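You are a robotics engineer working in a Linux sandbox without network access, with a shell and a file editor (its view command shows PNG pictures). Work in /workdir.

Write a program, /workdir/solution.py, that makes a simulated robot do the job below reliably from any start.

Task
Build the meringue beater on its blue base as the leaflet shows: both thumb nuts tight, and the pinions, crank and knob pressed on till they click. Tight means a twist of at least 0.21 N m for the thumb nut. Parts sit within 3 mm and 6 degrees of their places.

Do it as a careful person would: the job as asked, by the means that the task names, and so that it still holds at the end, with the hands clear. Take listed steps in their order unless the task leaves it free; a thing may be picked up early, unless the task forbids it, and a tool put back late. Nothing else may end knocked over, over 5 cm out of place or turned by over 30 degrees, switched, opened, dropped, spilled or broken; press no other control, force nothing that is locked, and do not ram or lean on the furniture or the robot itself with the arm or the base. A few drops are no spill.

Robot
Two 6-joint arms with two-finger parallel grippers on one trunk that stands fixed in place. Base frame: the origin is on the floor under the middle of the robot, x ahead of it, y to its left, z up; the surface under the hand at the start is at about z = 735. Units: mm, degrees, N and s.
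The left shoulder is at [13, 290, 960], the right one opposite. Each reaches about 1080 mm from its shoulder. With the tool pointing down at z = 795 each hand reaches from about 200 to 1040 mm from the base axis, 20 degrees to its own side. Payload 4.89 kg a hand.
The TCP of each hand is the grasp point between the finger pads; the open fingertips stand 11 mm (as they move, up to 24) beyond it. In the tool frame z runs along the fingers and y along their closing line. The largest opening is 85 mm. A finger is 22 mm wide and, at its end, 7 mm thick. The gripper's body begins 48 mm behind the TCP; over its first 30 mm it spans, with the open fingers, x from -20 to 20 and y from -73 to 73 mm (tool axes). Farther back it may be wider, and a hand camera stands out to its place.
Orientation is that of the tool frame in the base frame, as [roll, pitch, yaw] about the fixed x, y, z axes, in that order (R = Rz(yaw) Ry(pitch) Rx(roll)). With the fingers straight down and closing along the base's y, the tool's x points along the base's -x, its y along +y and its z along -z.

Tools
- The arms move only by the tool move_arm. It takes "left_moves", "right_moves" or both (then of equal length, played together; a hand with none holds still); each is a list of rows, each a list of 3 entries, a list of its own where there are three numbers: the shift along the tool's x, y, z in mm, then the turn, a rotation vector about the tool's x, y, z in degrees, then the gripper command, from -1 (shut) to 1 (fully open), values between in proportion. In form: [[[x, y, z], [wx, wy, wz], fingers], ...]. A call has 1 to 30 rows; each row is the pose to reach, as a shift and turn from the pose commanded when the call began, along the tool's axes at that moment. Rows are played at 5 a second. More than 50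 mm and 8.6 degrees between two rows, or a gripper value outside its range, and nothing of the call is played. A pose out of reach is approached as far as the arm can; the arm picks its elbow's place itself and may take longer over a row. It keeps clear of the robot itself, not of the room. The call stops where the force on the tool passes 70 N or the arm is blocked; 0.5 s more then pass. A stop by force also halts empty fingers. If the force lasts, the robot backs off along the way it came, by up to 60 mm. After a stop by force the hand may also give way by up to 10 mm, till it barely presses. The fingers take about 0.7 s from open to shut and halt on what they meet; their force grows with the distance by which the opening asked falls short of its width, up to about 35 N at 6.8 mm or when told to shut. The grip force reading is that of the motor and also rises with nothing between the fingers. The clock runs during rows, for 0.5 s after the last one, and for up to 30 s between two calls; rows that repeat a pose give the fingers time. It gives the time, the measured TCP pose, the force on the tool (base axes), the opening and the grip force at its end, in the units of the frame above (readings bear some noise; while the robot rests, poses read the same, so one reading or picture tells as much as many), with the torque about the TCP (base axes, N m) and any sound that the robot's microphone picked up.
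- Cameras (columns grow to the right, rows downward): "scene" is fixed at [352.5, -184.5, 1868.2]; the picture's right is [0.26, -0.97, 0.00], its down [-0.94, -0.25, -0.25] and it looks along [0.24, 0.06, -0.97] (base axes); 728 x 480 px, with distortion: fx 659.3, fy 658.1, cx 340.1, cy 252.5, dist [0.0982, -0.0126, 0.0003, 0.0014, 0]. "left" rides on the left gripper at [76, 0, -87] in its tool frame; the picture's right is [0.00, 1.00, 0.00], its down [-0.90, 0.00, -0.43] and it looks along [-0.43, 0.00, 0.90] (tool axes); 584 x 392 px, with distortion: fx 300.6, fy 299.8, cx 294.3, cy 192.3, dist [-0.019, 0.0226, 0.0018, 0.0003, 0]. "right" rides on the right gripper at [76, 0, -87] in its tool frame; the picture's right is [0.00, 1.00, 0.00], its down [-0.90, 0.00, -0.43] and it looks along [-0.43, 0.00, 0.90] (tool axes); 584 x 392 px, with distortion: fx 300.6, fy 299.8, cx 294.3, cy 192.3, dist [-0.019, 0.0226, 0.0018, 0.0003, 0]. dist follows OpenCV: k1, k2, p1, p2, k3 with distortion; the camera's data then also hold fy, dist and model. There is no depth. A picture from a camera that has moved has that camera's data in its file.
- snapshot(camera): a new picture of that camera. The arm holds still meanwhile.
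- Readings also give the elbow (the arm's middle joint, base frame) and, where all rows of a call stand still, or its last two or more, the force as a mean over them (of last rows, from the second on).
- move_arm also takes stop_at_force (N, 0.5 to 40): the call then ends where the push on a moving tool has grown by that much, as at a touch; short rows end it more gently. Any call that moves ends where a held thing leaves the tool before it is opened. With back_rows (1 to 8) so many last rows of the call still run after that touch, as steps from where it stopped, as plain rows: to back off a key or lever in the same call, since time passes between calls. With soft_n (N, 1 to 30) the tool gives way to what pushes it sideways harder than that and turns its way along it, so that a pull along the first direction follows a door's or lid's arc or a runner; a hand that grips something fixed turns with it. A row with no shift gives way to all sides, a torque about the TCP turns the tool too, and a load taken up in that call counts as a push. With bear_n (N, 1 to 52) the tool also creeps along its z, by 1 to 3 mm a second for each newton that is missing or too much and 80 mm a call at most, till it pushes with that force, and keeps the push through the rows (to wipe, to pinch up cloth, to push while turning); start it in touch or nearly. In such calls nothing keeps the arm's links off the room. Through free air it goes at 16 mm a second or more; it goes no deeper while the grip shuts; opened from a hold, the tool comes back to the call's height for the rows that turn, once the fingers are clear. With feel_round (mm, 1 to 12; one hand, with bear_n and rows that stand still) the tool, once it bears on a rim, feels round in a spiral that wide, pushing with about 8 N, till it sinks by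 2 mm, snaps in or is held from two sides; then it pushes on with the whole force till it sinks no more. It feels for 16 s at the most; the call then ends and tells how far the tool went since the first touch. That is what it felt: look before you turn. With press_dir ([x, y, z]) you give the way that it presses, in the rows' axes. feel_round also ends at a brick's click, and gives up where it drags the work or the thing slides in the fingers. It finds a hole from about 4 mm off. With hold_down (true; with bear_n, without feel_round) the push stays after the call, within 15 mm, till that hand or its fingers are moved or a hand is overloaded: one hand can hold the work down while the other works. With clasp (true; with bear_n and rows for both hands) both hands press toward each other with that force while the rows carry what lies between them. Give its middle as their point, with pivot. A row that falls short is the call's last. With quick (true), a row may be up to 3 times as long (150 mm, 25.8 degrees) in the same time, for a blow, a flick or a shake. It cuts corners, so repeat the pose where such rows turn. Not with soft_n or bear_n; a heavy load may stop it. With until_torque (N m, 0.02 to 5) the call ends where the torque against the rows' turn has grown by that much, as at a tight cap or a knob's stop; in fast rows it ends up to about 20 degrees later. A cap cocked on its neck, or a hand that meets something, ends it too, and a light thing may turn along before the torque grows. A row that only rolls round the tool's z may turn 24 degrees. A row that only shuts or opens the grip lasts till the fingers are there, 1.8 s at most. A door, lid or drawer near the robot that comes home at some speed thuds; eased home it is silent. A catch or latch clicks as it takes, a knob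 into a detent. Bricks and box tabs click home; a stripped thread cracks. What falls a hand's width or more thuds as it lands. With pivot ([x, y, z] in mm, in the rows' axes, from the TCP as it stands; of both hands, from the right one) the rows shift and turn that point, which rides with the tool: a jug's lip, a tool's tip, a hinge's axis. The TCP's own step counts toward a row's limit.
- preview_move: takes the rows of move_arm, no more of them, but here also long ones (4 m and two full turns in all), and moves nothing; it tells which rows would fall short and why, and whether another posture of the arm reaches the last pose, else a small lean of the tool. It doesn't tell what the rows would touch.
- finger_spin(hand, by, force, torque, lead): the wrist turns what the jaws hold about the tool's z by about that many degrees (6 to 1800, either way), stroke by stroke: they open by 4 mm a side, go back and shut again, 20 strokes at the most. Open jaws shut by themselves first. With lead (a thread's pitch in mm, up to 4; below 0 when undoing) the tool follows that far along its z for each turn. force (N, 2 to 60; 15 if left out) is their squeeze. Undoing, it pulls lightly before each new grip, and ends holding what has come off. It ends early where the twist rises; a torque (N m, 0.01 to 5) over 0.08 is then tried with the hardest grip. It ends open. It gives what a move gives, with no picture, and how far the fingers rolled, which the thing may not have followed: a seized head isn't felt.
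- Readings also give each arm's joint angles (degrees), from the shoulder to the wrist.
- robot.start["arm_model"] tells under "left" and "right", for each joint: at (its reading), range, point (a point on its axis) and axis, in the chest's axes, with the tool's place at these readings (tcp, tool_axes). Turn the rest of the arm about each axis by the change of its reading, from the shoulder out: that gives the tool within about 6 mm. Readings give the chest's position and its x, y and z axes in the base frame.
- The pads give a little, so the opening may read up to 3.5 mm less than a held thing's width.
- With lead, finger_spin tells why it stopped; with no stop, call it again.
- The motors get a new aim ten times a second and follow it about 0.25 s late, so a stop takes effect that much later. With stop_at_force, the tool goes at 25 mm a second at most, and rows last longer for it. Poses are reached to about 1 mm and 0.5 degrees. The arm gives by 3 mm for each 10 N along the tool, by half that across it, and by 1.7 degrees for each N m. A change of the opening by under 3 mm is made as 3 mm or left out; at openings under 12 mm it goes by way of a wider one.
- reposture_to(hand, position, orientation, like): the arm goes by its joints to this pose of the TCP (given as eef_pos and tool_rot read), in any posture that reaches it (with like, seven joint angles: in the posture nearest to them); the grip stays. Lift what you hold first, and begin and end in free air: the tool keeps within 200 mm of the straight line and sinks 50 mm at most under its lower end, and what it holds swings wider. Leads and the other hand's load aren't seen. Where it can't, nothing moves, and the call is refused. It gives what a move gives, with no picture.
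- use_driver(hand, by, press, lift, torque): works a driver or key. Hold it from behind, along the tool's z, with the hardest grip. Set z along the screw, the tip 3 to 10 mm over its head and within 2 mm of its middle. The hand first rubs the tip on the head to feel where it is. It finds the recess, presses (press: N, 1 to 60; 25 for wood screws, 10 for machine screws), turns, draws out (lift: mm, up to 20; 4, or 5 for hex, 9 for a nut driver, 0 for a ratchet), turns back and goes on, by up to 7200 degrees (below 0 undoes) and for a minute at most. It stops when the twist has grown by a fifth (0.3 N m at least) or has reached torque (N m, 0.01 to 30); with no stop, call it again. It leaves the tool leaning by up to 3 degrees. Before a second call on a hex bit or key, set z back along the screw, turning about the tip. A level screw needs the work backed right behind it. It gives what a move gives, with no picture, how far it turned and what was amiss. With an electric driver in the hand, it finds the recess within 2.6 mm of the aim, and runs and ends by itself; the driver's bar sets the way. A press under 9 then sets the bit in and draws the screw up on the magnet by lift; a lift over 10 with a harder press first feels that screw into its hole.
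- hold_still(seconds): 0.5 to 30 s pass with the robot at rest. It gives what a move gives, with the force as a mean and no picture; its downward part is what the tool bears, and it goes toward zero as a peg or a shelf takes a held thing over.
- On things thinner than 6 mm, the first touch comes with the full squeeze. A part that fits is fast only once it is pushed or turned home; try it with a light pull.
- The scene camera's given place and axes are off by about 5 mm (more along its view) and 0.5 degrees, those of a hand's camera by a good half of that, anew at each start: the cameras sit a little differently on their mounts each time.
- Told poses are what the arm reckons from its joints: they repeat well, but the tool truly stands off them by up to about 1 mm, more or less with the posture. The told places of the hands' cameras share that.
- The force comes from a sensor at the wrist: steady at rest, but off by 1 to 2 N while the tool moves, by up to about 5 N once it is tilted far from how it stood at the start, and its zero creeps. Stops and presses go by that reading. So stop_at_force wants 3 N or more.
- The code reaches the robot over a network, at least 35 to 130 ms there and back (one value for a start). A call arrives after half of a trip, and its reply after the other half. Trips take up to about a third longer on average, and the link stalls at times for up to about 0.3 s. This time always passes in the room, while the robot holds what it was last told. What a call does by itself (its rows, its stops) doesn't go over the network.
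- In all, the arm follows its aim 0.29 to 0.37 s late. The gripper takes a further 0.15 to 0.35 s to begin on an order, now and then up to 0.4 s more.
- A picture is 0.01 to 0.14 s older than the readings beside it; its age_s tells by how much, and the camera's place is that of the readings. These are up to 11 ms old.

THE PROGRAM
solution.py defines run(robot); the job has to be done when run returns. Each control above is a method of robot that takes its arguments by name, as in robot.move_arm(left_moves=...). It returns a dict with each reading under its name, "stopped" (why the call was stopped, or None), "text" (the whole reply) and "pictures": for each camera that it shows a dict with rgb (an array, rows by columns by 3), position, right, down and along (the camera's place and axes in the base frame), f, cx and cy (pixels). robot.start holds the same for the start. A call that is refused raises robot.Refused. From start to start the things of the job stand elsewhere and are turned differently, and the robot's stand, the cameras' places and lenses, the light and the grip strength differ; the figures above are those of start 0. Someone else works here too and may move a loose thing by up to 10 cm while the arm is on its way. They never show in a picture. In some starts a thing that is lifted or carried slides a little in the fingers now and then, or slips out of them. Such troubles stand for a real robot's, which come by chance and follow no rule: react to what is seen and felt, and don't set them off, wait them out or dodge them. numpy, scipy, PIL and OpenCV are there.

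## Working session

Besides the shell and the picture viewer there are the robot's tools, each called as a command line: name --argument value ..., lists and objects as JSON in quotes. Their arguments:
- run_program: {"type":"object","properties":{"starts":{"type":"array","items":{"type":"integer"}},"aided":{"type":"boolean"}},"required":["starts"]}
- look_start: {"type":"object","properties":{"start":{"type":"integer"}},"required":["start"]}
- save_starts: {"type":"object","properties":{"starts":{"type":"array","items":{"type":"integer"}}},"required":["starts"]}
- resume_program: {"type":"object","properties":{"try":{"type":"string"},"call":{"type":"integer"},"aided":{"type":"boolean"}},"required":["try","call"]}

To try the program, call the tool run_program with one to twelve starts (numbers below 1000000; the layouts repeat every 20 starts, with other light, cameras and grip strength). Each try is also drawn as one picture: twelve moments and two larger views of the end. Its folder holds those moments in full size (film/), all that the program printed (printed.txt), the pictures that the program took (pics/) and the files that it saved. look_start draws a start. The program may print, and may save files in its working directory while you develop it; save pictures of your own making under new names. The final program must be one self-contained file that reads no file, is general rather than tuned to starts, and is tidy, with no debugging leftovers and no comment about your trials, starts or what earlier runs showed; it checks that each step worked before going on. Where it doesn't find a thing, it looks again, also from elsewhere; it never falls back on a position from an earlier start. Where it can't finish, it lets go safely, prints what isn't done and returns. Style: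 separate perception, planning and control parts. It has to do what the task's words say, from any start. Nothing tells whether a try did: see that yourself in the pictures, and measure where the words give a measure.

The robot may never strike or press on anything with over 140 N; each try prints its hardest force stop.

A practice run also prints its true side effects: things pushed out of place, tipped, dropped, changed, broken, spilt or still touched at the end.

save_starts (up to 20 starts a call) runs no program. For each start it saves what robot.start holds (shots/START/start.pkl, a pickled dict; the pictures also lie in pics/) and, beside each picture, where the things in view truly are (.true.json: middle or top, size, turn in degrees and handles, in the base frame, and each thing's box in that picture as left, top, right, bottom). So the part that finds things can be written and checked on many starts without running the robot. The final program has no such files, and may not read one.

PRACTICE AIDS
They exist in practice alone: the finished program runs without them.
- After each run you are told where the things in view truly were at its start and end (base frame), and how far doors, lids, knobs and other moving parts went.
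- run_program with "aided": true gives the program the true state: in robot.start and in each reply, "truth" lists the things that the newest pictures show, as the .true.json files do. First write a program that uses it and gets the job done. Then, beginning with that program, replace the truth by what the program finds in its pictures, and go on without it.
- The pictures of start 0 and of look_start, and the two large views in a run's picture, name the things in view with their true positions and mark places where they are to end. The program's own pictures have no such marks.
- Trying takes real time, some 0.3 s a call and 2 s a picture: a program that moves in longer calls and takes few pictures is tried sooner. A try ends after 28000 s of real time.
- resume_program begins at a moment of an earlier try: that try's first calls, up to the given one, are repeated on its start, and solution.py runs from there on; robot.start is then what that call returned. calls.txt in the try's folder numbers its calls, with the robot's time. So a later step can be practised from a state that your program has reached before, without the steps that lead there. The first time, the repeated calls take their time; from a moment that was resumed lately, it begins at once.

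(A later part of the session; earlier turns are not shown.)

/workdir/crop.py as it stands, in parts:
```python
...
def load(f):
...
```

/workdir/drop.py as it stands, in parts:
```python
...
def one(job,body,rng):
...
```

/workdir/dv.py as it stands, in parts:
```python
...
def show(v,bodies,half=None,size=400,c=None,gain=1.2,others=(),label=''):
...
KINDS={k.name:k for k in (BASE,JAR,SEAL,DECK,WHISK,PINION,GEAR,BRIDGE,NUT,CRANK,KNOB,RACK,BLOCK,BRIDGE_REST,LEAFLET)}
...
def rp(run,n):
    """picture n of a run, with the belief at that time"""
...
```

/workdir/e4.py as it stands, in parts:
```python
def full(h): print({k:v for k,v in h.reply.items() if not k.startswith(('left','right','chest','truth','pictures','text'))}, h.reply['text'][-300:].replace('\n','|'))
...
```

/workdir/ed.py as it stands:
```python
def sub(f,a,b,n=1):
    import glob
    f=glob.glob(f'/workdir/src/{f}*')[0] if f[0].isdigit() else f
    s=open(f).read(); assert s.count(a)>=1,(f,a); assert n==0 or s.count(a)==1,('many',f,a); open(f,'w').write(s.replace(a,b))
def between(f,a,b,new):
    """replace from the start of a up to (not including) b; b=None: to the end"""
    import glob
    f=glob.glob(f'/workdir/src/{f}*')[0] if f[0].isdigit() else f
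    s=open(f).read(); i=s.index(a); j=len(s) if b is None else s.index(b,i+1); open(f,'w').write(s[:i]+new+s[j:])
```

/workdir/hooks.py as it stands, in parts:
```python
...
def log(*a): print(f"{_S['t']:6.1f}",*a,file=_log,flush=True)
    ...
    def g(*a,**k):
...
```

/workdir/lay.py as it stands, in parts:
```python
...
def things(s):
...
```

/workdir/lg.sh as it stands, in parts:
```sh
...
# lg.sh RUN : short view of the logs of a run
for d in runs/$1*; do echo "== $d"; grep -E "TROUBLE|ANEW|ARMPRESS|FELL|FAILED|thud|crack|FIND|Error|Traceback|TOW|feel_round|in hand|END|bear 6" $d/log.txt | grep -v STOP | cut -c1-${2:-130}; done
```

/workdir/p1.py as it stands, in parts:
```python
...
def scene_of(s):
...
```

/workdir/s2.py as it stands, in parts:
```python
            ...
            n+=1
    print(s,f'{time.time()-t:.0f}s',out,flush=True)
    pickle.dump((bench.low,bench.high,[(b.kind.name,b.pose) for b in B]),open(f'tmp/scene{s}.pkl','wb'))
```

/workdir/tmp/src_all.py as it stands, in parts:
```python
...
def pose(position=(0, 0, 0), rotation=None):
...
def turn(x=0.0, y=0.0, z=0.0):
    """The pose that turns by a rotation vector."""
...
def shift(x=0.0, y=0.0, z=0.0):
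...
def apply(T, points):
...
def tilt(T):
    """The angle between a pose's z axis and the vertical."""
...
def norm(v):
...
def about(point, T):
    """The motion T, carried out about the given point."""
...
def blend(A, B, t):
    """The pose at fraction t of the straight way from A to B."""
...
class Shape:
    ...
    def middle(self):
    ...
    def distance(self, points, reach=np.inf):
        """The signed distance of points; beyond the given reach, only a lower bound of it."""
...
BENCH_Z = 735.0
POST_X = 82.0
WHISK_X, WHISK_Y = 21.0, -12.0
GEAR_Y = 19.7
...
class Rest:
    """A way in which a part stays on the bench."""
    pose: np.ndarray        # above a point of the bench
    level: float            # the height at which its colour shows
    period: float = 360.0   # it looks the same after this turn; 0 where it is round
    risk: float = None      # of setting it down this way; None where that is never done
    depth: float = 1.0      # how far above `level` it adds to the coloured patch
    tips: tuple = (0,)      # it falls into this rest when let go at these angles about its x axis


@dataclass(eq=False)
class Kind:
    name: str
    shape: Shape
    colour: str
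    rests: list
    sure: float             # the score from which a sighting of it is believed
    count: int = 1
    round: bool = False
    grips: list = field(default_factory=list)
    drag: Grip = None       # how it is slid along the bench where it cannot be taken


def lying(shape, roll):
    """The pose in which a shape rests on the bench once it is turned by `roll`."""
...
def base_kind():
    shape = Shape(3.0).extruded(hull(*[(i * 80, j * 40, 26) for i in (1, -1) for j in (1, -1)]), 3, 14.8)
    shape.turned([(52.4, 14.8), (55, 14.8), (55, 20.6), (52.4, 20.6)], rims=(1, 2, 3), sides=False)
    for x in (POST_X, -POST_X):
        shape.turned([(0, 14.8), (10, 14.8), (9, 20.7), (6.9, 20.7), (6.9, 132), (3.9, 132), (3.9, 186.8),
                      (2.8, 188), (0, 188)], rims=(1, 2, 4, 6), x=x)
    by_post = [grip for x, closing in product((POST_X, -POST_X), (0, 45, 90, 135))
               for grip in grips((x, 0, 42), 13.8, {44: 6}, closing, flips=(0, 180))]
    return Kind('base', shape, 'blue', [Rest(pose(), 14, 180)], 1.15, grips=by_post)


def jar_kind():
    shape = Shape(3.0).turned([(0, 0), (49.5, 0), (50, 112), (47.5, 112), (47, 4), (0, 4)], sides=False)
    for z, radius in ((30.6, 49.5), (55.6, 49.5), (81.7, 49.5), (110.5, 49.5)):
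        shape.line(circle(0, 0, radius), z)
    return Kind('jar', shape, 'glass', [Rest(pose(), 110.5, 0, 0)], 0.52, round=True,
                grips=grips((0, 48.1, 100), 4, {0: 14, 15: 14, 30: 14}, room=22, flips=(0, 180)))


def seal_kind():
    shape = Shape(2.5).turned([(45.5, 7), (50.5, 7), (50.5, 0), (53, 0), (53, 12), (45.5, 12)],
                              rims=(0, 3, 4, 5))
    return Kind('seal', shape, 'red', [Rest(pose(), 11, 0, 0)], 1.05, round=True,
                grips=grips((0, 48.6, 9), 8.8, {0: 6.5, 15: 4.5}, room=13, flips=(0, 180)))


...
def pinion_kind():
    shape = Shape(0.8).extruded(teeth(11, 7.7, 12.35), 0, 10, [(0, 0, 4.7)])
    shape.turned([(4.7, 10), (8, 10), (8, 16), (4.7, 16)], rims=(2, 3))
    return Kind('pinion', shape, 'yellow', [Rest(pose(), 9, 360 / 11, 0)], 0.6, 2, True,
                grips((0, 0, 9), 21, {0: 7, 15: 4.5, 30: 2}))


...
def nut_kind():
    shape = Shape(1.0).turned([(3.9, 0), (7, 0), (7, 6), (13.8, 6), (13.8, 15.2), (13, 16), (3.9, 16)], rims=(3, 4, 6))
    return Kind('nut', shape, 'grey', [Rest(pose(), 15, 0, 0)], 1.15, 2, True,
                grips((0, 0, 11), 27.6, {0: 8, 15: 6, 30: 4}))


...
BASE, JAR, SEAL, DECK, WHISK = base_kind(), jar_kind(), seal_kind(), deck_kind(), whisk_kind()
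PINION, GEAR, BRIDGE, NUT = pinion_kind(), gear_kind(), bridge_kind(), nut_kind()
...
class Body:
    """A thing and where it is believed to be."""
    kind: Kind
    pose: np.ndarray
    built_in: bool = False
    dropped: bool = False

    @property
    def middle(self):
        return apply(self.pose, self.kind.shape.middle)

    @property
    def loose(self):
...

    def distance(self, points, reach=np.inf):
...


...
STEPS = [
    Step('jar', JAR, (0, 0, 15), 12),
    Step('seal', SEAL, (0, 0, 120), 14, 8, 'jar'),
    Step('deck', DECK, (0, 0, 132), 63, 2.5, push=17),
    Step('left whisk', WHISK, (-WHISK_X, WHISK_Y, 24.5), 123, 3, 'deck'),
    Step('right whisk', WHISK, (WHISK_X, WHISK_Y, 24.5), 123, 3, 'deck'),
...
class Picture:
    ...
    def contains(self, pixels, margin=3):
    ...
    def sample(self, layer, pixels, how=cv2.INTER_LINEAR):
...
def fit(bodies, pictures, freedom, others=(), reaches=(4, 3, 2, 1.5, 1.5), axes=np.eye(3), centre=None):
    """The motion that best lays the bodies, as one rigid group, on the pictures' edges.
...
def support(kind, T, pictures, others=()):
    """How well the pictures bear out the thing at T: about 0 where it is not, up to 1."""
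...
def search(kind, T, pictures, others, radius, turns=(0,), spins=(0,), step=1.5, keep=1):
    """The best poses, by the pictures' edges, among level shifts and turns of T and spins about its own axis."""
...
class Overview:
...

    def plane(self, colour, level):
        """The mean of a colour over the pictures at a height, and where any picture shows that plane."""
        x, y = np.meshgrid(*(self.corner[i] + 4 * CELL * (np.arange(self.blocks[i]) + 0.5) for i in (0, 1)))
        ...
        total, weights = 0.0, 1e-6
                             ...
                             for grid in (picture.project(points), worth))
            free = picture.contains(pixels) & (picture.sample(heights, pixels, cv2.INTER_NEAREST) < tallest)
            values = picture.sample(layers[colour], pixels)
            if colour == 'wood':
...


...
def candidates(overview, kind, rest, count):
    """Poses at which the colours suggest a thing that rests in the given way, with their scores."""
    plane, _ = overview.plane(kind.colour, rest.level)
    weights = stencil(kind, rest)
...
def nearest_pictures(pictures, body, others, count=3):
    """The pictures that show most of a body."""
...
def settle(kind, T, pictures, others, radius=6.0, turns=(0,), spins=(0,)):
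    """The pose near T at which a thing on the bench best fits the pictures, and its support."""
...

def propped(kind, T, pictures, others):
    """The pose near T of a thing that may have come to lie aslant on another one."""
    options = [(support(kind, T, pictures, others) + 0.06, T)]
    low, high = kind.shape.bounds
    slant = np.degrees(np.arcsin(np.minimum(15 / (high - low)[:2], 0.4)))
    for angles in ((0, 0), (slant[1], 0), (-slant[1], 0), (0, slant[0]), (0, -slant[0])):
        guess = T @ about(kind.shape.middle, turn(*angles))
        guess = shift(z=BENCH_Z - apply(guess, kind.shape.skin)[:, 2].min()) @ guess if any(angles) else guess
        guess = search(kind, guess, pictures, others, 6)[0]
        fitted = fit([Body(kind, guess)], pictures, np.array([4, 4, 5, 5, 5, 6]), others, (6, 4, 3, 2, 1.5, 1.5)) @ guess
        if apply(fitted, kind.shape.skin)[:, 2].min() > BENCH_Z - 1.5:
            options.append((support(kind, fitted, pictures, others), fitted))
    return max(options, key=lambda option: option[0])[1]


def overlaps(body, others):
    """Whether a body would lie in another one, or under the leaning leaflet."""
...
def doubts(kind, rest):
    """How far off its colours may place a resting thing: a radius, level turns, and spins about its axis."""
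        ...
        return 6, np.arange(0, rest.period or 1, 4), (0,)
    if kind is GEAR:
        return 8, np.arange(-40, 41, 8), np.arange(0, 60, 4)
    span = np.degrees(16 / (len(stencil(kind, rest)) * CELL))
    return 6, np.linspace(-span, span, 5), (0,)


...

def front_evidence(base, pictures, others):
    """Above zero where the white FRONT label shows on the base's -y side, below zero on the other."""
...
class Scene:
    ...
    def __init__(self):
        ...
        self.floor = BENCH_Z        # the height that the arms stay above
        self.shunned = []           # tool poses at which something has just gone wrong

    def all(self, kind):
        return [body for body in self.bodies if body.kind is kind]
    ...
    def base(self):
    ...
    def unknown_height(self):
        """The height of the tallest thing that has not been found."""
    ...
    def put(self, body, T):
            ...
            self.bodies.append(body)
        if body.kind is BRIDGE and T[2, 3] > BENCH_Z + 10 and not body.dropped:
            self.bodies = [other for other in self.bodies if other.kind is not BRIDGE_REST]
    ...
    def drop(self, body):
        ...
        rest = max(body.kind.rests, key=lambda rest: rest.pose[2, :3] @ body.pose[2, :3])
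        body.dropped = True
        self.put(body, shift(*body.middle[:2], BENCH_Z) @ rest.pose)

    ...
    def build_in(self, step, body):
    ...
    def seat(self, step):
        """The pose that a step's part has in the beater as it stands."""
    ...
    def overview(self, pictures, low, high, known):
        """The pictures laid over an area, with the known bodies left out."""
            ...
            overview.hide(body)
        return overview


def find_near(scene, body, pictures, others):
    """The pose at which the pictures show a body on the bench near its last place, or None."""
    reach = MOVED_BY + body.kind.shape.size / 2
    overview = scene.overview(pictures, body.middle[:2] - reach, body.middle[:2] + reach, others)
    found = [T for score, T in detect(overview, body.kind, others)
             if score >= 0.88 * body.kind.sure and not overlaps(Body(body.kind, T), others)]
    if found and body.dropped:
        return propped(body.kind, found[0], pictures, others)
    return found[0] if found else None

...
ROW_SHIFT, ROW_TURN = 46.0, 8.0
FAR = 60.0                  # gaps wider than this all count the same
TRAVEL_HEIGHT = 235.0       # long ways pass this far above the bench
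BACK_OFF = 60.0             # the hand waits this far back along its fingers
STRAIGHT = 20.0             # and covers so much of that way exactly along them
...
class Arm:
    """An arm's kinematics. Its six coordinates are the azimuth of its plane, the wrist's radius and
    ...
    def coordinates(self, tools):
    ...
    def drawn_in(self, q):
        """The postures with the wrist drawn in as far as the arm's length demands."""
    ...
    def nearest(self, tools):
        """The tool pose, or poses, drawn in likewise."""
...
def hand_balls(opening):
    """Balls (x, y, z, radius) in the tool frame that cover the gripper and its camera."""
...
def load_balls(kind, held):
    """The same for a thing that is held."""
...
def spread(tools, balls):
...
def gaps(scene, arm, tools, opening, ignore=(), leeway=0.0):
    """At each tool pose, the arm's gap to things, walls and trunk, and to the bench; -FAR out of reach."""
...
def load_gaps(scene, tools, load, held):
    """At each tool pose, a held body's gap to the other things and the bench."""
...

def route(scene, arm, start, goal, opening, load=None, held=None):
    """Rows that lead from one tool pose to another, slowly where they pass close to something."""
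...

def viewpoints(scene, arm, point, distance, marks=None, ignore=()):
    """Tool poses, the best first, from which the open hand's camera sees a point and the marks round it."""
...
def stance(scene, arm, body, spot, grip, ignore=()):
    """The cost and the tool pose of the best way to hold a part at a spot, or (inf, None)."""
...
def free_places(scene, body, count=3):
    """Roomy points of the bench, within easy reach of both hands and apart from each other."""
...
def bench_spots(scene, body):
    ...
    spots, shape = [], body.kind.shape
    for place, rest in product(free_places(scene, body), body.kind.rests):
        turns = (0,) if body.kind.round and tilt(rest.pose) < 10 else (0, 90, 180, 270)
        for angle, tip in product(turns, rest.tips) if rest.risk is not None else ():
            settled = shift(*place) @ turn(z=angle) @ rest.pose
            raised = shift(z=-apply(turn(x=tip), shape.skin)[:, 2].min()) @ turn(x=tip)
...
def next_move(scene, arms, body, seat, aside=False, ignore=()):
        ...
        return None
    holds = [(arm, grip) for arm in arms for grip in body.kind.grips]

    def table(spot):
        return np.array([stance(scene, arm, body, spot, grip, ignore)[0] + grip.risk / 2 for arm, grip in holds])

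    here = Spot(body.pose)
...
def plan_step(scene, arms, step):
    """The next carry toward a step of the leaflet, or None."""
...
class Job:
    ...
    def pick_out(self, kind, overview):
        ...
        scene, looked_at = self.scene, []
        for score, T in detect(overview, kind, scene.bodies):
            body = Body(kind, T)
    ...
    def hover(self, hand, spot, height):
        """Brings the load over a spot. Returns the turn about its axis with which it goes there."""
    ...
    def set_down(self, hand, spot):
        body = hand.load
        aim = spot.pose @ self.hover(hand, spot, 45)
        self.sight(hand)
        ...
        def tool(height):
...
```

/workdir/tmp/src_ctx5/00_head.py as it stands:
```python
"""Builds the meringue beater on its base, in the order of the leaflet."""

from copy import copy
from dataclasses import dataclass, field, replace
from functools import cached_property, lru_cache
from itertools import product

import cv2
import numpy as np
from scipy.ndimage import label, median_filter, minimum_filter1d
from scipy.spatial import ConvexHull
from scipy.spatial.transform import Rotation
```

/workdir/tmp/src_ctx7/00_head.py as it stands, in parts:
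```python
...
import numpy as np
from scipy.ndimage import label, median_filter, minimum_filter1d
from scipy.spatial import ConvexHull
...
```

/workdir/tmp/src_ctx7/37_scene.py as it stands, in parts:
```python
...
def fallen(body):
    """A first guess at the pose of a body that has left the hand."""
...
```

View /workdir/tmp/a.png

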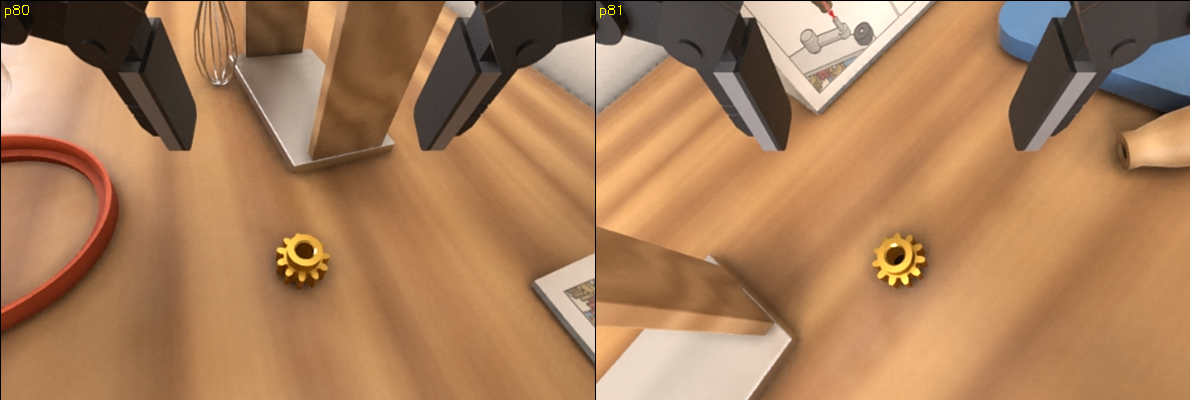

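```bash
cd /workdir && cat src/00_head.py && cat > /tmp/e.py <<'EOF'
import sys; sys.path.insert(0,'/workdir')
from ed import *
between('40','def route(','def viewpoints(','''def stride(gap):
    """How far the tool goes in a row at a gap to the nearest thing."""
    return np.clip(6 + 0.9 * gap, 6, ROW_SHIFT)


def low_way(ends, underside, clearance):
    """Postures from one to another that keep as low as the things in between allow.

    underside and clearance give for postures the height above the bench and the gap to things."""
    q = np.linspace(*ends, int(np.abs((ends[1] - ends[0]) / (1.6, 18, np.inf, 5, 5, 10)).max()) + 2)
    levels, heights = np.arange(CARRY_HEIGHT, 340, 20), underside(q)
    grid = q[:, None] + (levels - heights[:, None])[..., None] * RAISE
    free = clearance(grid.reshape(-1, 6)).reshape(grid.shape[:2])
    costs = levels * (ROW_SHIFT / stride(free)) ** 2 * np.where(free > 3, 1, 100)
    first, last = (np.abs(levels - height).argmin() for height in heights[[0, -1]])
    to_go = np.full(costs.shape, np.inf)
    to_go[-1, last] = 0
    for _ in range(2 * sum(costs.shape)):
        to_go = np.minimum(to_go, minimum_filter(to_go, 3, mode='nearest') + costs)
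    nodes = [np.array([0, first])]
    while to_go[tuple(nodes[-1])] > 0:
        around = np.clip(nodes[-1] + list(product((0, 1, -1), repeat=2)), 0, np.array(costs.shape) - 1)
        nodes.append(around[to_go[tuple(around.T)].argmin()])
    return [ends[0], *grid[tuple(np.transpose(nodes))], ends[1]]


def route(scene, arm, start, goal, opening, load=None, held=None):
    """Rows that lead from one tool pose to another, slowly where they pass close to something.
    An empty hand goes over everything; a load is kept low, where a fall does least harm."""
    balls = np.vstack([hand_balls(round(opening))] + ([load_balls(load.kind, held)] if load else []))

    def underside(q):
        return (spread(arm.tools(q), balls)[..., 2] - balls[:, 3]).min(1) - BENCH_Z

    def clearance(q):
        tools = arm.tools(arm.drawn_in(q))
        free = np.minimum(*gaps(scene, arm, tools, opening, [load], leeway=5))
        return np.minimum(free, load_gaps(scene, tools, load, held)) if load else free

    ends = arm.coordinates(np.array([start, goal]))
    lowest, long_way = underside(ends), norm((goal - start)[:2, 3]) > 160
    tops = (TRAVEL_HEIGHT, 280, 330) + ((190, 140) if long_way else (0, lowest.max(), lowest.max() + 50, 190))
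    ways = [(100 * (long_way and top < TRAVEL_HEIGHT),
             [ends[0], *(ends + np.outer(np.maximum(top - lowest, 0), RAISE)), ends[1]]) for top in tops]
    if load and scene.unknown_height() == 0:
        ways.append((-50, low_way(ends, underside, clearance)))
    options = []
    for cost, corners in ways:
        q = np.vstack([np.linspace(a, b, int(np.abs((b - a) / (0.7, 8, 8, 2, 2, 4)).max()) + 2)
                       for a, b in zip(corners, corners[1:])])
        tools, free = arm.tools(arm.drawn_in(q)), clearance(q)
        leaving = norm(tools[:, :3, 3] - start[:3, 3]) < 25
        if free[-1] <= 0 or (free < np.where(leaving, min(free[0] - 1, 3), min(free[-1] - 1, 3))).any():
            continue
        steps = np.linalg.inv(tools[:-1]) @ tools[1:]
        room = np.minimum(minimum_filter1d(free, 5), 12 + norm(tools[:, :3, 3] - goal[:3, 3]))
        spans = np.maximum(norm(steps[:, :3, 3]) / stride(room[1:]),
                           np.degrees(Rotation.from_matrix(steps[:, :3, :3]).magnitude()) / ROW_TURN)
        clock = np.r_[0, np.cumsum(spans + 1e-6)]
        options.append((cost + clock[-1] + 2 * spans[free[1:] < 15].sum(), clock, tools))
    if not options:
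        return None
    _, clock, tools = min(options, key=lambda option: option[0])
    at = np.interp(np.linspace(0, clock[-1], int(clock[-1]) + 2)[1:-1], clock, np.arange(len(clock)))
    return [blend(tools[int(i)], tools[int(i) + 1], i % 1) for i in at] + [goal]


''')
sub('40','''TRAVEL_HEIGHT = 235.0       # long ways pass this far above the bench
''','''TRAVEL_HEIGHT = 235.0       # an empty hand's long ways pass this far above the bench
CARRY_HEIGHT = 45.0         # and a load's this far, just clear of the small parts
RAISE = np.array([0, 0, 1, 0, 0, 0])        # the arm's coordinate that only lifts the tool
''')
sub('00','minimum_filter1d','minimum_filter, minimum_filter1d')
sub('60','self.hover(hand, spot, 45)','self.hover(hand, spot, CARRY_HEIGHT)')
EOF
python3 /tmp/e.py; cat p1.py all2.sh
```

```text
"""Builds the meringue beater on its base, in the order of the leaflet."""

from contextlib import suppress
from copy import copy
from dataclasses import dataclass, field, replace
from functools import cached_property, lru_cache
from itertools import product

import cv2
import numpy as np
from scipy.ndimage import label, median_filter, minimum_filter1d
from scipy.spatial import ConvexHull
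from scipy.spatial.transform import Rotation
from dv import *
import sys
from lay import things
NAMES={'base':'beater base','jar':'beater jar','seal':'jar seal','deck':'gear deck','whisk':'beater whisk','gear':'red drive gear','bridge':'gear bridge','pinion':'brass pinion','nut':'thumb nut','crank':'beater crank','knob':'wooden crank knob'}
def scene_of(s):
    lo,hi,B=pickle.load(open(f'tmp/scene{s}.pkl','rb')); sc=Scene(); sc.bench=Bench(lo,hi)
    V=survey_views(s); tr=[x for v in V for x in v.truth]
    for n,T in B:
        b=Body(KINDS[n],T)
        if n in NAMES:
            t=min([x for x in tr if x['name']==NAMES[n]],key=lambda x:norm(b.middle[:2]-x['centre'][:2]))
            if norm(b.middle[:2]-t['centre'][:2])>30:
                if n=='whisk': b.pose=shift(878,35,739)@turn(z=-42)@WHISK.rests[2].pose
                else: b.pose=shift(*(t['centre'][:2]-b.middle[:2]))@b.pose
        sc.bodies.append(b); b.built_in=n=='base'
    ev=front_evidence(sc.base,V,sc.others(sc.base))
    if ev<0: sc.base.pose=sc.base.pose@turn(z=180)
    t=[x for x in tr if x['name']=='beater base'][0]
    return sc,f"ev {abs(ev):.2f} yawerr {wrap(heading(sc.base.pose)-t['yaw']):.0f}"
if __name__=='__main__':
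  arms=[Arm(1),Arm(-1)]
  for s in map(int,sys.argv[1:]):
    sc,out=scene_of(s); out=''; t0=time.time(); at={a:shift(300,450*a.side,1080)@turn(y=180) for a in arms}
    if out_of_reach(arms,sc.base.pose)>0:
        goal=tow_goal(sc,arms); m=plan_tow(sc,arms,goal); out+=f' tow{(goal-sc.base.pose)[:2,3]} {m and m.grip.point}'; sc.base.pose=goal
    for b in hemmed_in(sc,arms):
        m=move_aside(sc,arms,b); out+=f' EARLY {b.kind.name} '+(f'{m.grip.lean}c{m.cost:.0f}' if m else 'NONE')
        if m: b.pose=m.spot.pose
    for st in STEPS:
        for k in range(4):
            t=time.time(); m=plan_step(sc,arms,st); t=time.time()-t
            if m is None:
                out+=f' [{st.name}: NONE]'; b=[b for b in sc.all(st.kind) if not b.built_in][0]; b.pose=sc.seat(st); b.built_in=True; sc.built[st.name]=b; break
            b=m.body; g=m.grip; c,place=stance(sc,m.arm,b,m.spot,g)
            vp=viewpoints(sc,m.arm,b.middle,130+.55*b.kind.shape.size,ignore=[b])
            r1=vp and route(sc,m.arm,at[m.arm],vp[0][1],85.2); r2=vp and route(sc,m.arm,vp[0][1],m.pick@shift(z=-60),g.opening)
            up=shift(z=20)@m.pick; hov=shift(z=m.spot.rise+35)@place; hov=m.arm.tools(m.arm.drawn_in(m.arm.coordinates(hov[None])))[0]
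            r3=route(sc,m.arm,up,hov,g.width,b,g.held)
            at[m.arm]=place@shift(z=-60)
            flag=''.join(n for n,r in zip('abc',(r1,r2,r3)) if not r)
            if flag or g.lean or m.cost>11.5 or not m.spot.seat: out+=f" {b.kind.name}{'' if m.spot.seat else '>bench'}:{'LR'[m.arm.side<0]}{g.lean}c{m.cost:.0f}"+('!'+flag if flag else '')
            b.pose=place@g.held if m.spot.settled is None else m.spot.settled
            if m.spot.seat:
                sc.build_in(st,b); g=st.press or st.screw
                if g and not plan_hold(sc,arms,st,[g]): out+=f' NOFINISH {st.name}'
                break
    print(s,f'{time.time()-t0:.0f}s',out,flush=True)
python3 $1 0 1 2 3 4 5 6 7 8 9 > tmp/o1.txt 2>&1 &
python3 $1 10 11 12 13 14 15 16 17 18 19 > tmp/o2.txt 2>&1; wait; cat tmp/o1.txt tmp/o2.txt
```

```bash
cd /workdir && cat > p3.py <<'EOF'
from p1 import *
arms=[Arm(1),Arm(-1)]
for s in map(int,sys.argv[1:]):
    sc,_=scene_of(s)
    for st in STEPS:
        for k in range(4):
            m=plan_step(sc,arms,st); b=m.body; g=m.grip; c,place=stance(sc,m.arm,b,m.spot,g)
            h=max(st.rise+22,205-st.seat[2]) if m.spot.seat else 45
            t=time.time(); r=route(sc,m.arm,shift(z=20)@m.pick,m.arm.nearest(shift(z=h)@place),g.width,b,g.held); t=time.time()-t
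            P=spread(np.array(r),load_balls(b.kind,g.held)); 
            print(b.kind.name,f'{t:.1f}s',' '.join(f'{p[:,2].min()-735:.0f}/{norm(p.mean(0)[:2]-sc.base.middle[:2]):.0f}' for p in P[::2]))
            b.pose=place@g.held if m.spot.settled is None else m.spot.settled
            if m.spot.seat: sc.build_in(st,b); break
EOF
python3 p3.py 4
```

```text
jar 0.3s 45/442 45/353 89/282 153/217 209/158 245/89 218/16
seal 0.2s 47/222 129/205 208/183 245/111 241/40 205/0
deck 0.2s 46/279 130/275 192/220 245/170 245/85 234/9
whisk 0.3s 45/325 65/254 107/188 171/131 225/74 205/24
whisk 0.4s 37/405 69/392 101/405 137/395 185/353 185/293 132/231 183/167 245/101 218/34 205/24
pinion 0.2s 45/241 102/179 169/123 225/75 205/23
pinion 0.2s 44/268 58/192 122/139 183/89 219/34
gear 0.2s 45/252 90/186 149/125 205/62 218/7
bridge 0.2s 64/284 139/254 200/196 245/134 245/47 219/5
nut 0.3s 45/384 53/310 86/240 146/178 202/116 225/45 245/39 217/82
nut 0.3s 45/330 65/257 99/190 166/140 225/101 217/82
crank 0.3s 27/130 42/130 60/130 98/130 149/124 165/116 147/117 89/128 45/147 45/174 45/207
crank 0.2s 45/225 123/209 185/152 242/97 245/17 219/29
knob 0.3s 48/145 123/132 169/103 185/81 205/64 217/51 245/44 245/45 231/52
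```

```bash
cd /workdir && cp src/40_planning.py tmp/40_lowway.py && cp tmp/src_ctx7/40_planning.py src/ && cp tmp/src_ctx7/00_head.py src/
cat > /tmp/e.py <<'EOF'
import sys; sys.path.insert(0,'/workdir')
from ed import *
sub('60','self.hover(hand, spot, CARRY_HEIGHT)','self.hover(hand, spot, 45)')
sub('20','''    built_in: bool = False
    dropped: bool = False
''','''    built_in: bool = False
''')
sub('20','''POST_X = 82.0
''','''PLATE_Z = 14.8              # the top of the base's plate
POST_X = 82.0
''')
sub('20','''    tips: tuple = (0,)      # it falls into this rest when let go at these angles about its x axis
''','''    tips: tuple = (0,)      # it falls into this rest when let go at these angles about its x axis
    floor: float = 0.0      # the height of what it lies on
''')
sub('20','''    drag: Grip = None       # how it is slid along the bench where it cannot be taken
''','''    tumbles: list = field(default_factory=list)     # further rests, which it takes only by a fall
    turning: list = field(default_factory=list)     # further grips, good only for turning it over
    drag: Grip = None                               # how it is slid away from where it cannot be taken

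    @cached_property
    def landings(self):
        """All rests that a fall may end in, on the bench or, for a small part, on the base's plate."""
        rests = self.rests + self.tumbles
        return rests + [replace(rest, pose=shift(z=PLATE_Z) @ rest.pose, level=rest.level + PLATE_Z, risk=None,
                                floor=PLATE_Z) for rest in rests if self.shape.size < 90]
''')
sub('20','''for j in (1, -1)]), 3, 14.8)''','''for j in (1, -1)]), 3, PLATE_Z)''')
sub('20','''                grips=grips((0, 48.6, 9), 8.8, {0: 6.5, 15: 4.5}, room=13, flips=(0, 180)))''',
'''                grips=grips((0, 48.6, 9), 8.8, {0: 6.5, 15: 4.5}, room=13, flips=(0, 180)),
                tumbles=[Rest(lying(shape, turn(y=180)), 8, 0)],
                turning=grips((0, 48.6, 2), 8.8, {125: -2}, room=16, flips=(0, 180)))''')
sub('20','''[Rest(pose(), 11, 0, 0)], 1.05''','''[Rest(pose(), 11, 0, 0, tips=(0, 70))], 1.05''')
sub('20','''    return Kind('pinion', shape, 'yellow', [Rest(pose(), 9, 360 / 11, 0)], 0.6, 2, True,
                grips((0, 0, 9), 21, {0: 7, 15: 4.5, 30: 2}))''','''    tumbles = [Rest(lying(shape, turn(y=180)), 15, 360 / 11),
               Rest(shift(z=-1.5) @ lying(shape, turn(y=90)), 6, risk=1, depth=14),
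               Rest(shift(z=-1.4) @ lying(shape, turn(y=111)), 6, depth=14)]
    return Kind('pinion', shape, 'yellow', [Rest(pose(), 9, 360 / 11, 0, tips=(0, 20))], 0.6, 2, True,
                grips((0, 0, 9), 21, {0: 7, 15: 4.5, 30: 2}), tumbles,
                grips((0, 0, 5), 21, {65: 0.5, 90: 5, 135: 2.5}))''')
sub('20','''    return Kind('nut', shape, 'grey', [Rest(pose(), 15, 0, 0)], 1.15, 2, True,
                grips((0, 0, 11), 27.6, {0: 8, 15: 6, 30: 4}))''','''    tumbles = [Rest(lying(shape, turn(y=180)), 9, 0), Rest(lying(shape, turn(y=90)), 8, risk=1, depth=16),
               Rest(lying(shape, turn(y=40)), 6, depth=16)]
    return Kind('nut', shape, 'grey', [Rest(pose(), 15, 0, 0)], 1.15, 2, True,
                grips((0, 0, 11), 27.6, {0: 8, 15: 6, 30: 4}), tumbles,
                grips((0, 0, 11), 27.6, {45: 2.5, 90: 6}) + grips((0, 0, 6), 27.6, {135: 1.5}))''')
sub('20','''    return Kind('jar', shape, 'glass', [Rest(pose(), 110.5, 0, 0)], 0.52, round=True,
                grips=grips((0, 48.1, 100), 4, {0: 14, 15: 14, 30: 14}, room=22, flips=(0, 180)))''','''    return Kind('jar', shape, 'glass', [Rest(pose(), 110.5, 0, 0)], 0.52, round=True,
                grips=grips((0, 48.1, 100), 4, {0: 14, 15: 14, 30: 14}, room=22, flips=(0, 180)))''')
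sub('37','''        self.shunned = []           # tool poses at which something has just gone wrong
''','''        self.shunned = []           # tool poses at which something has just gone wrong
        self.fallen = set()         # the kinds of which a part has fallen
''')
sub('37','not body.dropped:','BRIDGE not in self.fallen:')
sub('37','        body.dropped = True\n','        self.fallen.add(body.kind)\n')
sub('37','''    if found and body.dropped:
        return propped(body.kind, found[0], pictures, others)
''','')
sub('37','''    found = [T for score, T in detect(overview, body.kind, others)
''','''    found = [T for score, T in scene.detect(overview, body.kind, others)
''')
sub('37','''        return overview

''','''        return overview

    def detect(self, overview, kind, others):
        return (detect_fallen if kind in self.fallen else detect)(overview, kind, others)

''')
sub('60','in detect(overview, kind, scene.bodies)','in scene.detect(overview, kind, scene.bodies)')
sub('35','''    def plane(self, colour, level):
        """The mean of a colour over the pictures at a height, and where any picture shows that plane."""''','''    def plane(self, colour, level, floor=0.0):
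        """The mean of a colour over the pictures at a height, and where any picture shows that plane.
        With a floor, only what shows against known things of that height counts."""''')
sub('35','''            free = picture.contains(pixels) & (picture.sample(heights, pixels, cv2.INTER_NEAREST) < tallest)
''','''            behind = picture.sample(heights, pixels, cv2.INTER_NEAREST)
            free = picture.contains(pixels) & (behind < max(tallest, floor + 6 * (floor > 0)))
''')
sub('35','overview.plane(kind.colour, rest.level)','overview.plane(kind.colour, rest.level, rest.floor)')
sub('35','''    if kind is GEAR:
        return 8, np.arange(-40, 41, 8), np.arange(0, 60, 4)
''','''    if kind is GEAR:
        return 8, np.arange(-40, 41, 8), np.arange(0, 60, 4)
    if kind in (PINION, NUT):
        return 6, np.arange(0, 360, 15), np.arange(0, kind.rests[0].period or 1, 8)
''')
sub('35','''def front_evidence(''','''def detect_fallen(overview, kind, others):
    """The same for a kind that may lie any way up, on the base's plate, or aslant on something."""
    plates = [other for other in others if other.kind is BASE]
    rough = [(score, Body(kind, T), rest) for rest in kind.landings for score, T in candidates(overview, kind, rest, 3)]
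    rough = [(score, body, rest) for score, body, rest in rough if not rest.floor
             or any(plate.distance(np.array([[*body.middle[:2], BENCH_Z + rest.floor]]))[0] < 2 for plate in plates)]
    found = []
    while rough and len(found) < 3:
        best, first, _ = max(rough, key=lambda item: item[0])
        here = [item for item in rough if norm(item[1].middle - first.middle) < 10 + kind.shape.size / 3]
        rough = [item for item in rough if item not in here and item[0] > 0.5 * best]
        pictures = nearest_pictures(overview.pictures, first, others)
        if pictures:
            fits = [settle(kind, body.pose, pictures, others, *doubts(kind, rest)) for _, body, rest in here]
            fits = sorted(fits, key=lambda result: -result[0])[:2]
            fits += [propped(kind, T, pictures, others) for _, T in fits]
            backing, T = max(fits, key=lambda result: result[0])
            found.append((best + backing, T))
    return sorted(found, key=lambda item: -item[0])


def front_evidence(''')
between('35','def propped(','def overlaps(','''def propped(kind, T, pictures, others):
    """The same for a thing that lies aslant on another one. Its support is docked for that freedom."""
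    low, high = kind.shape.bounds
    slant, options = np.degrees(np.arcsin(np.minimum(15 / (high - low)[:2], 0.4))), [(0, T)]
    for angles in ((0, 0), (slant[1], 0), (-slant[1], 0), (0, slant[0]), (0, -slant[0])):
        guess = T @ about(kind.shape.middle, turn(*angles))
        guess = shift(z=BENCH_Z - apply(guess, kind.shape.skin)[:, 2].min()) @ guess if any(angles) else guess
        guess = search(kind, guess, pictures, others, 6)[0]
        guess = fit([Body(kind, guess)], pictures, np.array([4, 4, 5, 5, 5, 6]), others, (6, 4, 3, 2, 1.5, 1.5)) @ guess
        skin = apply(guess, kind.shape.skin)
        if skin[:, 2].min() > BENCH_Z - 2 and any(other.distance(skin, 3).min() < 2.5 for other in others):
            options.append((support(kind, guess, pictures, others) - 0.05, guess))
    return max(options, key=lambda option: option[0])


''')
sub('45','''    for place, rest in product(free_places(scene, body), body.kind.rests):
        turns = (0,) if body.kind.round and tilt(rest.pose) < 10 else (0, 90, 180, 270)
        for angle, tip in product(turns, rest.tips) if rest.risk is not None else ():
''','''    rests = [rest for rest in body.kind.rests + body.kind.tumbles if rest.risk is not None]
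    for place, rest, angle in product(free_places(scene, body), rests, (0, 90, 180, 270)):
        for tip in rest.tips:
            if angle and body.kind.round and tilt(rest.pose) + abs(tip) < 10:
                continue
''')
sub('45','''    holds = [(arm, grip) for arm in arms for grip in body.kind.grips]

    def table(spot):
        return np.array([stance(scene, arm, body, spot, grip, ignore)[0] + grip.risk / 2 for arm, grip in holds])
''','''    turning = body.kind.turning if body.kind in scene.fallen else []
    holds = list(product(arms, body.kind.grips + turning))

    def table(spot):
        return np.array([np.inf if spot.seat and grip in turning
                         else stance(scene, arm, body, spot, grip, ignore)[0] + grip.risk / 2 for arm, grip in holds])
''')
EOF
python3 /tmp/e.py && cat > t3.py <<'EOF'
from dv import *
import re,sys
cases=[]
for d in sorted(glob.glob('runs/020_*')):
    for l in open(d+'/log.txt'):
        m=re.search(r'DROP (\w+) t.* p(\d+)-(\d+) (\w+).*TRUE (\[.*\])',l)
        if m and m[1] in sys.argv[1:] and eval(m[5]): cases.append((d[5:],KINDS[m[1]],int(m[2]),int(m[3]),eval(m[5])))
for run,kind,a,b,tr in cases:
    V=[rp(run,n) for n in (b-1,b)]; sc=V[-1].scene; sc.fallen={kind}
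    v0=rp(run,a); i=min((x for x in v0.scene.all(kind)),key=lambda x:norm((x.middle-v0.tool[:3,3])[:2])); i=v0.scene.bodies.index(i); body=sc.bodies[i]
    others=sc.others(body); tr=[t for t in tr if all(norm(o.middle-t[0])>15 for o in others if o.kind is kind)]
    if not tr: continue
    c=np.array(tr[0][0]); t=time.time()
    ov=sc.overview(V,c[:2]-130,c[:2]+130,others); r=sc.detect(ov,kind,others)
    print(run[-3:],kind.name,b,f'd{norm(V[0].eye-c):.0f}',tr[0][1],c[2]-735,'|',' ; '.join(f'{s:.2f}/{support(kind,T,V,others):.2f} err{norm(Body(kind,T).middle-c):.0f} t{tilt(T):.0f}' for s,T in r[:2]),f'{time.time()-t:.0f}s',flush=True)
EOF
python3 t3.py pinion seal bridge deck > tmp/o1.txt 2>&1 & python3 t3.py nut crank knob gear > tmp/o2.txt 2>&1; wait; cat tmp/o1.txt tmp/o2.txt
```

```text
124 bridge 16 d232 15 9.0 | 1.77/0.92 err1 t17 2s
124 pinion 25 d141 90 11.0 | 1.19/0.37 err19 t90 5s
124 pinion 30 d149 0 8.0 | 1.34/0.44 err1 t0 4s
124 seal 72 d215 180 6.0 | 1.71/0.81 err1 t180 1s
124 pinion 81 d146 0 8.0 | 1.40/0.48 err1 t0 4s
126 bridge 14 d230 8 6.0 | 1.75/0.90 err3 t0 2s
126 pinion 19 d156 180 8.0 | 1.32/0.44 err0 t180 5s
126 pinion 26 d401 110 10.0 | 0.80/0.27 err6 t90 7s
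126 seal 74 d259 90 69.0 | 0.34/0.28 err77 t0 ; 0.16/0.10 err113 t0 2s
126 deck 83 d247 12 28.0 | 1.41/0.78 err1 t12 2s
129 bridge 12 d277 90 40.0 | 0.53/0.30 err29 t0 2s
129 seal 62 d211 9 14.0 | 1.40/0.61 err8 t0 1s
129 deck 67 d251 0 17.0 | 1.70/0.84 err1 t0 1s
129 seal 85 d202 6 12.0 | 1.62/0.87 err1 t6 1s
129 deck 90 d253 0 17.0 | 1.70/0.85 err1 t0 1s
132 bridge 10 d234 0 19.0 | 1.85/0.94 err1 t0 2s
132 pinion 22 d284 0 23.0 | 1.22/0.37 err1 t0 7s
132 seal 68 d205 0 6.0 | 1.87/0.90 err1 t0 1s
132 deck 75 d313 159 27.0 | 0.56/0.31 err17 t10 2s
132 bridge 82 d296 12 18.0 | 1.46/0.92 err0 t12 2s
132 pinion 87 d144 180 8.0 | 1.17/0.29 err1 t180 4s
132 seal 117 d209 0 6.0 | 1.87/0.89 err1 t0 1s
124 nut 37 d308 90 14.0 | 0.42/0.36 err24 t90 ; 0.23/0.25 err149 t20 1s
124 nut 44 d308 90 14.0 | 1.23/0.71 err1 t90 1s
124 crank 51 d1079 0 -722.0 | 0.80/0.15 err781 t0 ; 0.79/0.20 err782 t90 1s
124 knob 56 d149 0 18.0 | 1.33/0.70 err0 t0 ; 0.62/0.19 err97 t37 1s
124 gear 63 d311 128 19.0 | 0.70/0.18 err2 t129 10s
126 nut 35 d159 0 8.0 | 1.54/0.78 err0 t0 1s
126 nut 44 d147 0 8.0 | 1.49/0.73 err1 t0 2s
126 crank 51 d305 0 13.0 | 1.40/0.58 err1 t0 2s
126 knob 58 d350 80 11.0 | 1.11/0.59 err1 t81 1s
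126 gear 67 d178 32 25.0 | 1.08/0.31 err1 t32 9s
126 nut 95 d159 0 8.0 | 1.55/0.70 err1 t0 1s
126 nut 102 d272 38 26.0 | 1.26/0.53 err3 t180 2s
129 nut 27 d151 0 8.0 | 1.49/0.70 err1 t0 ; 0.92/0.30 err50 t90 2s
129 nut 80 d364 0 8.0 | 1.44/0.66 err1 t0 ; 0.87/0.19 err37 t90 1s
132 nut 31 d150 180 8.0 | 1.17/0.70 err0 t180 ; 0.67/0.18 err117 t90 2s
132 nut 36 d154 0 8.0 | 1.55/0.71 err0 t0 1s
132 crank 45 d167 0 13.0 | 1.40/0.61 err1 t0 ; 0.48/0.07 err150 t0 2s
132 knob 54 d152 80 11.0 | 1.19/0.56 err1 t81 1s
132 gear 63 d181 128 19.0 | 1.03/0.31 err2 t129 9s
132 nut 96 d150 180 8.0 | 1.02/0.51 err123 t169 ; 0.83/0.21 err157 t40 2s
132 nut 105 d151 0 8.0 | 1.51/0.79 err0 t0 ; 0.53/0.16 err142 t0 2s
132 crank 112 d326 92 12.0 | 0.98/0.42 err112 t90 ; 0.75/0.32 err10 t66 3s
```

```bash
cd /workdir && python3 - <<'EOF'
from dv import *
ims=[]
for run,n,c,h in (('020_start124',24,(607,-180,746),50),('020_start124',25,(607,-180,746),50),('020_start126',14,(681,-280,741),130),('020_start132',95,(520,-14,743),60),('020_start132',96,(520,-14,743),60),('020_start132',112,(598,-202,747),70),('020_start126',102,(804,5,761),50),('020_start124',109,(419,417,785),120),('020_start126',127,(581,189,785),120),('020_start129',106,(452,33,785),120)):
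    ims.append(show(rp(run,n),[],h,size=260,c=c,gain=1.0))
grid(ims,5)
EOF
```

```text
(no output)
```

View /workdir/tmp/a.png

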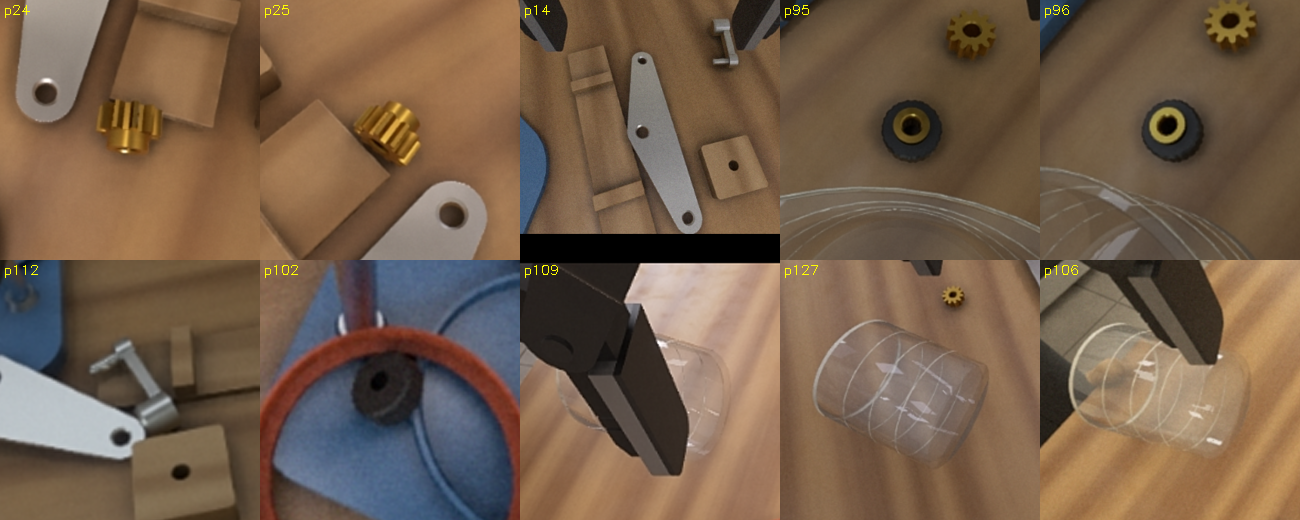

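```bash
cd /workdir && cat > t4.py <<'EOF'
from dv import *
ims=[]
for run,n,c,kind in (('020_start124',25,(607,-180,746),PINION),('020_start126',14,(681,-280,741),BRIDGE),('020_start132',96,(520,-14,743),NUT)):
    V=[rp(run,k) for k in (n-1,n)]; sc=V[-1].scene; c=np.array(c,float); sc.fallen={kind}
    print([ (b.middle,tilt(b.pose)) for b in sc.all(kind)],[(t['centre'],t['tilt']) for v in V for t in v.truth if kind.name in t['name']])
    body=min(sc.all(kind),key=lambda b:norm(b.middle-c)); others=sc.others(body)
    r=sc.detect(sc.overview(V,c[:2]-130,c[:2]+130,others),kind,others); b=Body(kind,r[0][1]); print(r[0][0],b.middle,tilt(b.pose),support(kind,b.pose,V,others))
    ims+=[show(v,[b],kind.shape.size*.6+15,size=300,c=c,gain=1,others=others) for v in V]
grid(ims,3)
EOF
python3 t4.py
```

```text
[(array([ 611.04, -187.43,  742.97]), np.float64(0.00531948252453174)), (array([532.18, 142.85, 742.77]), np.float64(0.01475902119263132))] [([607.0, -180.0, 746.0], 90), ([531.0, 143.0, 743.0], 0), ([607.0, -180.0, 746.0], 90), ([531.0, 143.0, 743.0], 0)]
1.188233870609437 [ 624.52 -187.22  745.51] 90.0085731209495 0.3710724893647776
[(array([ 681.05, -279.66,  741.52]), np.float64(8.233575275563174))] [([681.0, -280.0, 741.0], 8), ([725.0, -290.0, 743.0], 0), ([681.0, -280.0, 741.0], 8), ([725.0, -290.0, 743.0], 0)]
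1.754661783020513 [ 681.47 -279.83  738.31] 0.02523142521760861 0.8953149760174918
[(array([519.6 , -14.36, 742.92]), np.float64(0.006214632507867423)), (array([570.38,  61.24, 743.12]), np.float64(0.009830555096740955))] [([570.0, 61.0, 743.0], 0), ([520.0, -14.0, 743.0], 180), ([570.0, 61.0, 743.0], 0), ([520.0, -14.0, 743.0], 180)]
1.0193369437399948 [638.65 -45.26 752.14] 169.47418795817822 0.5087081123534287
```

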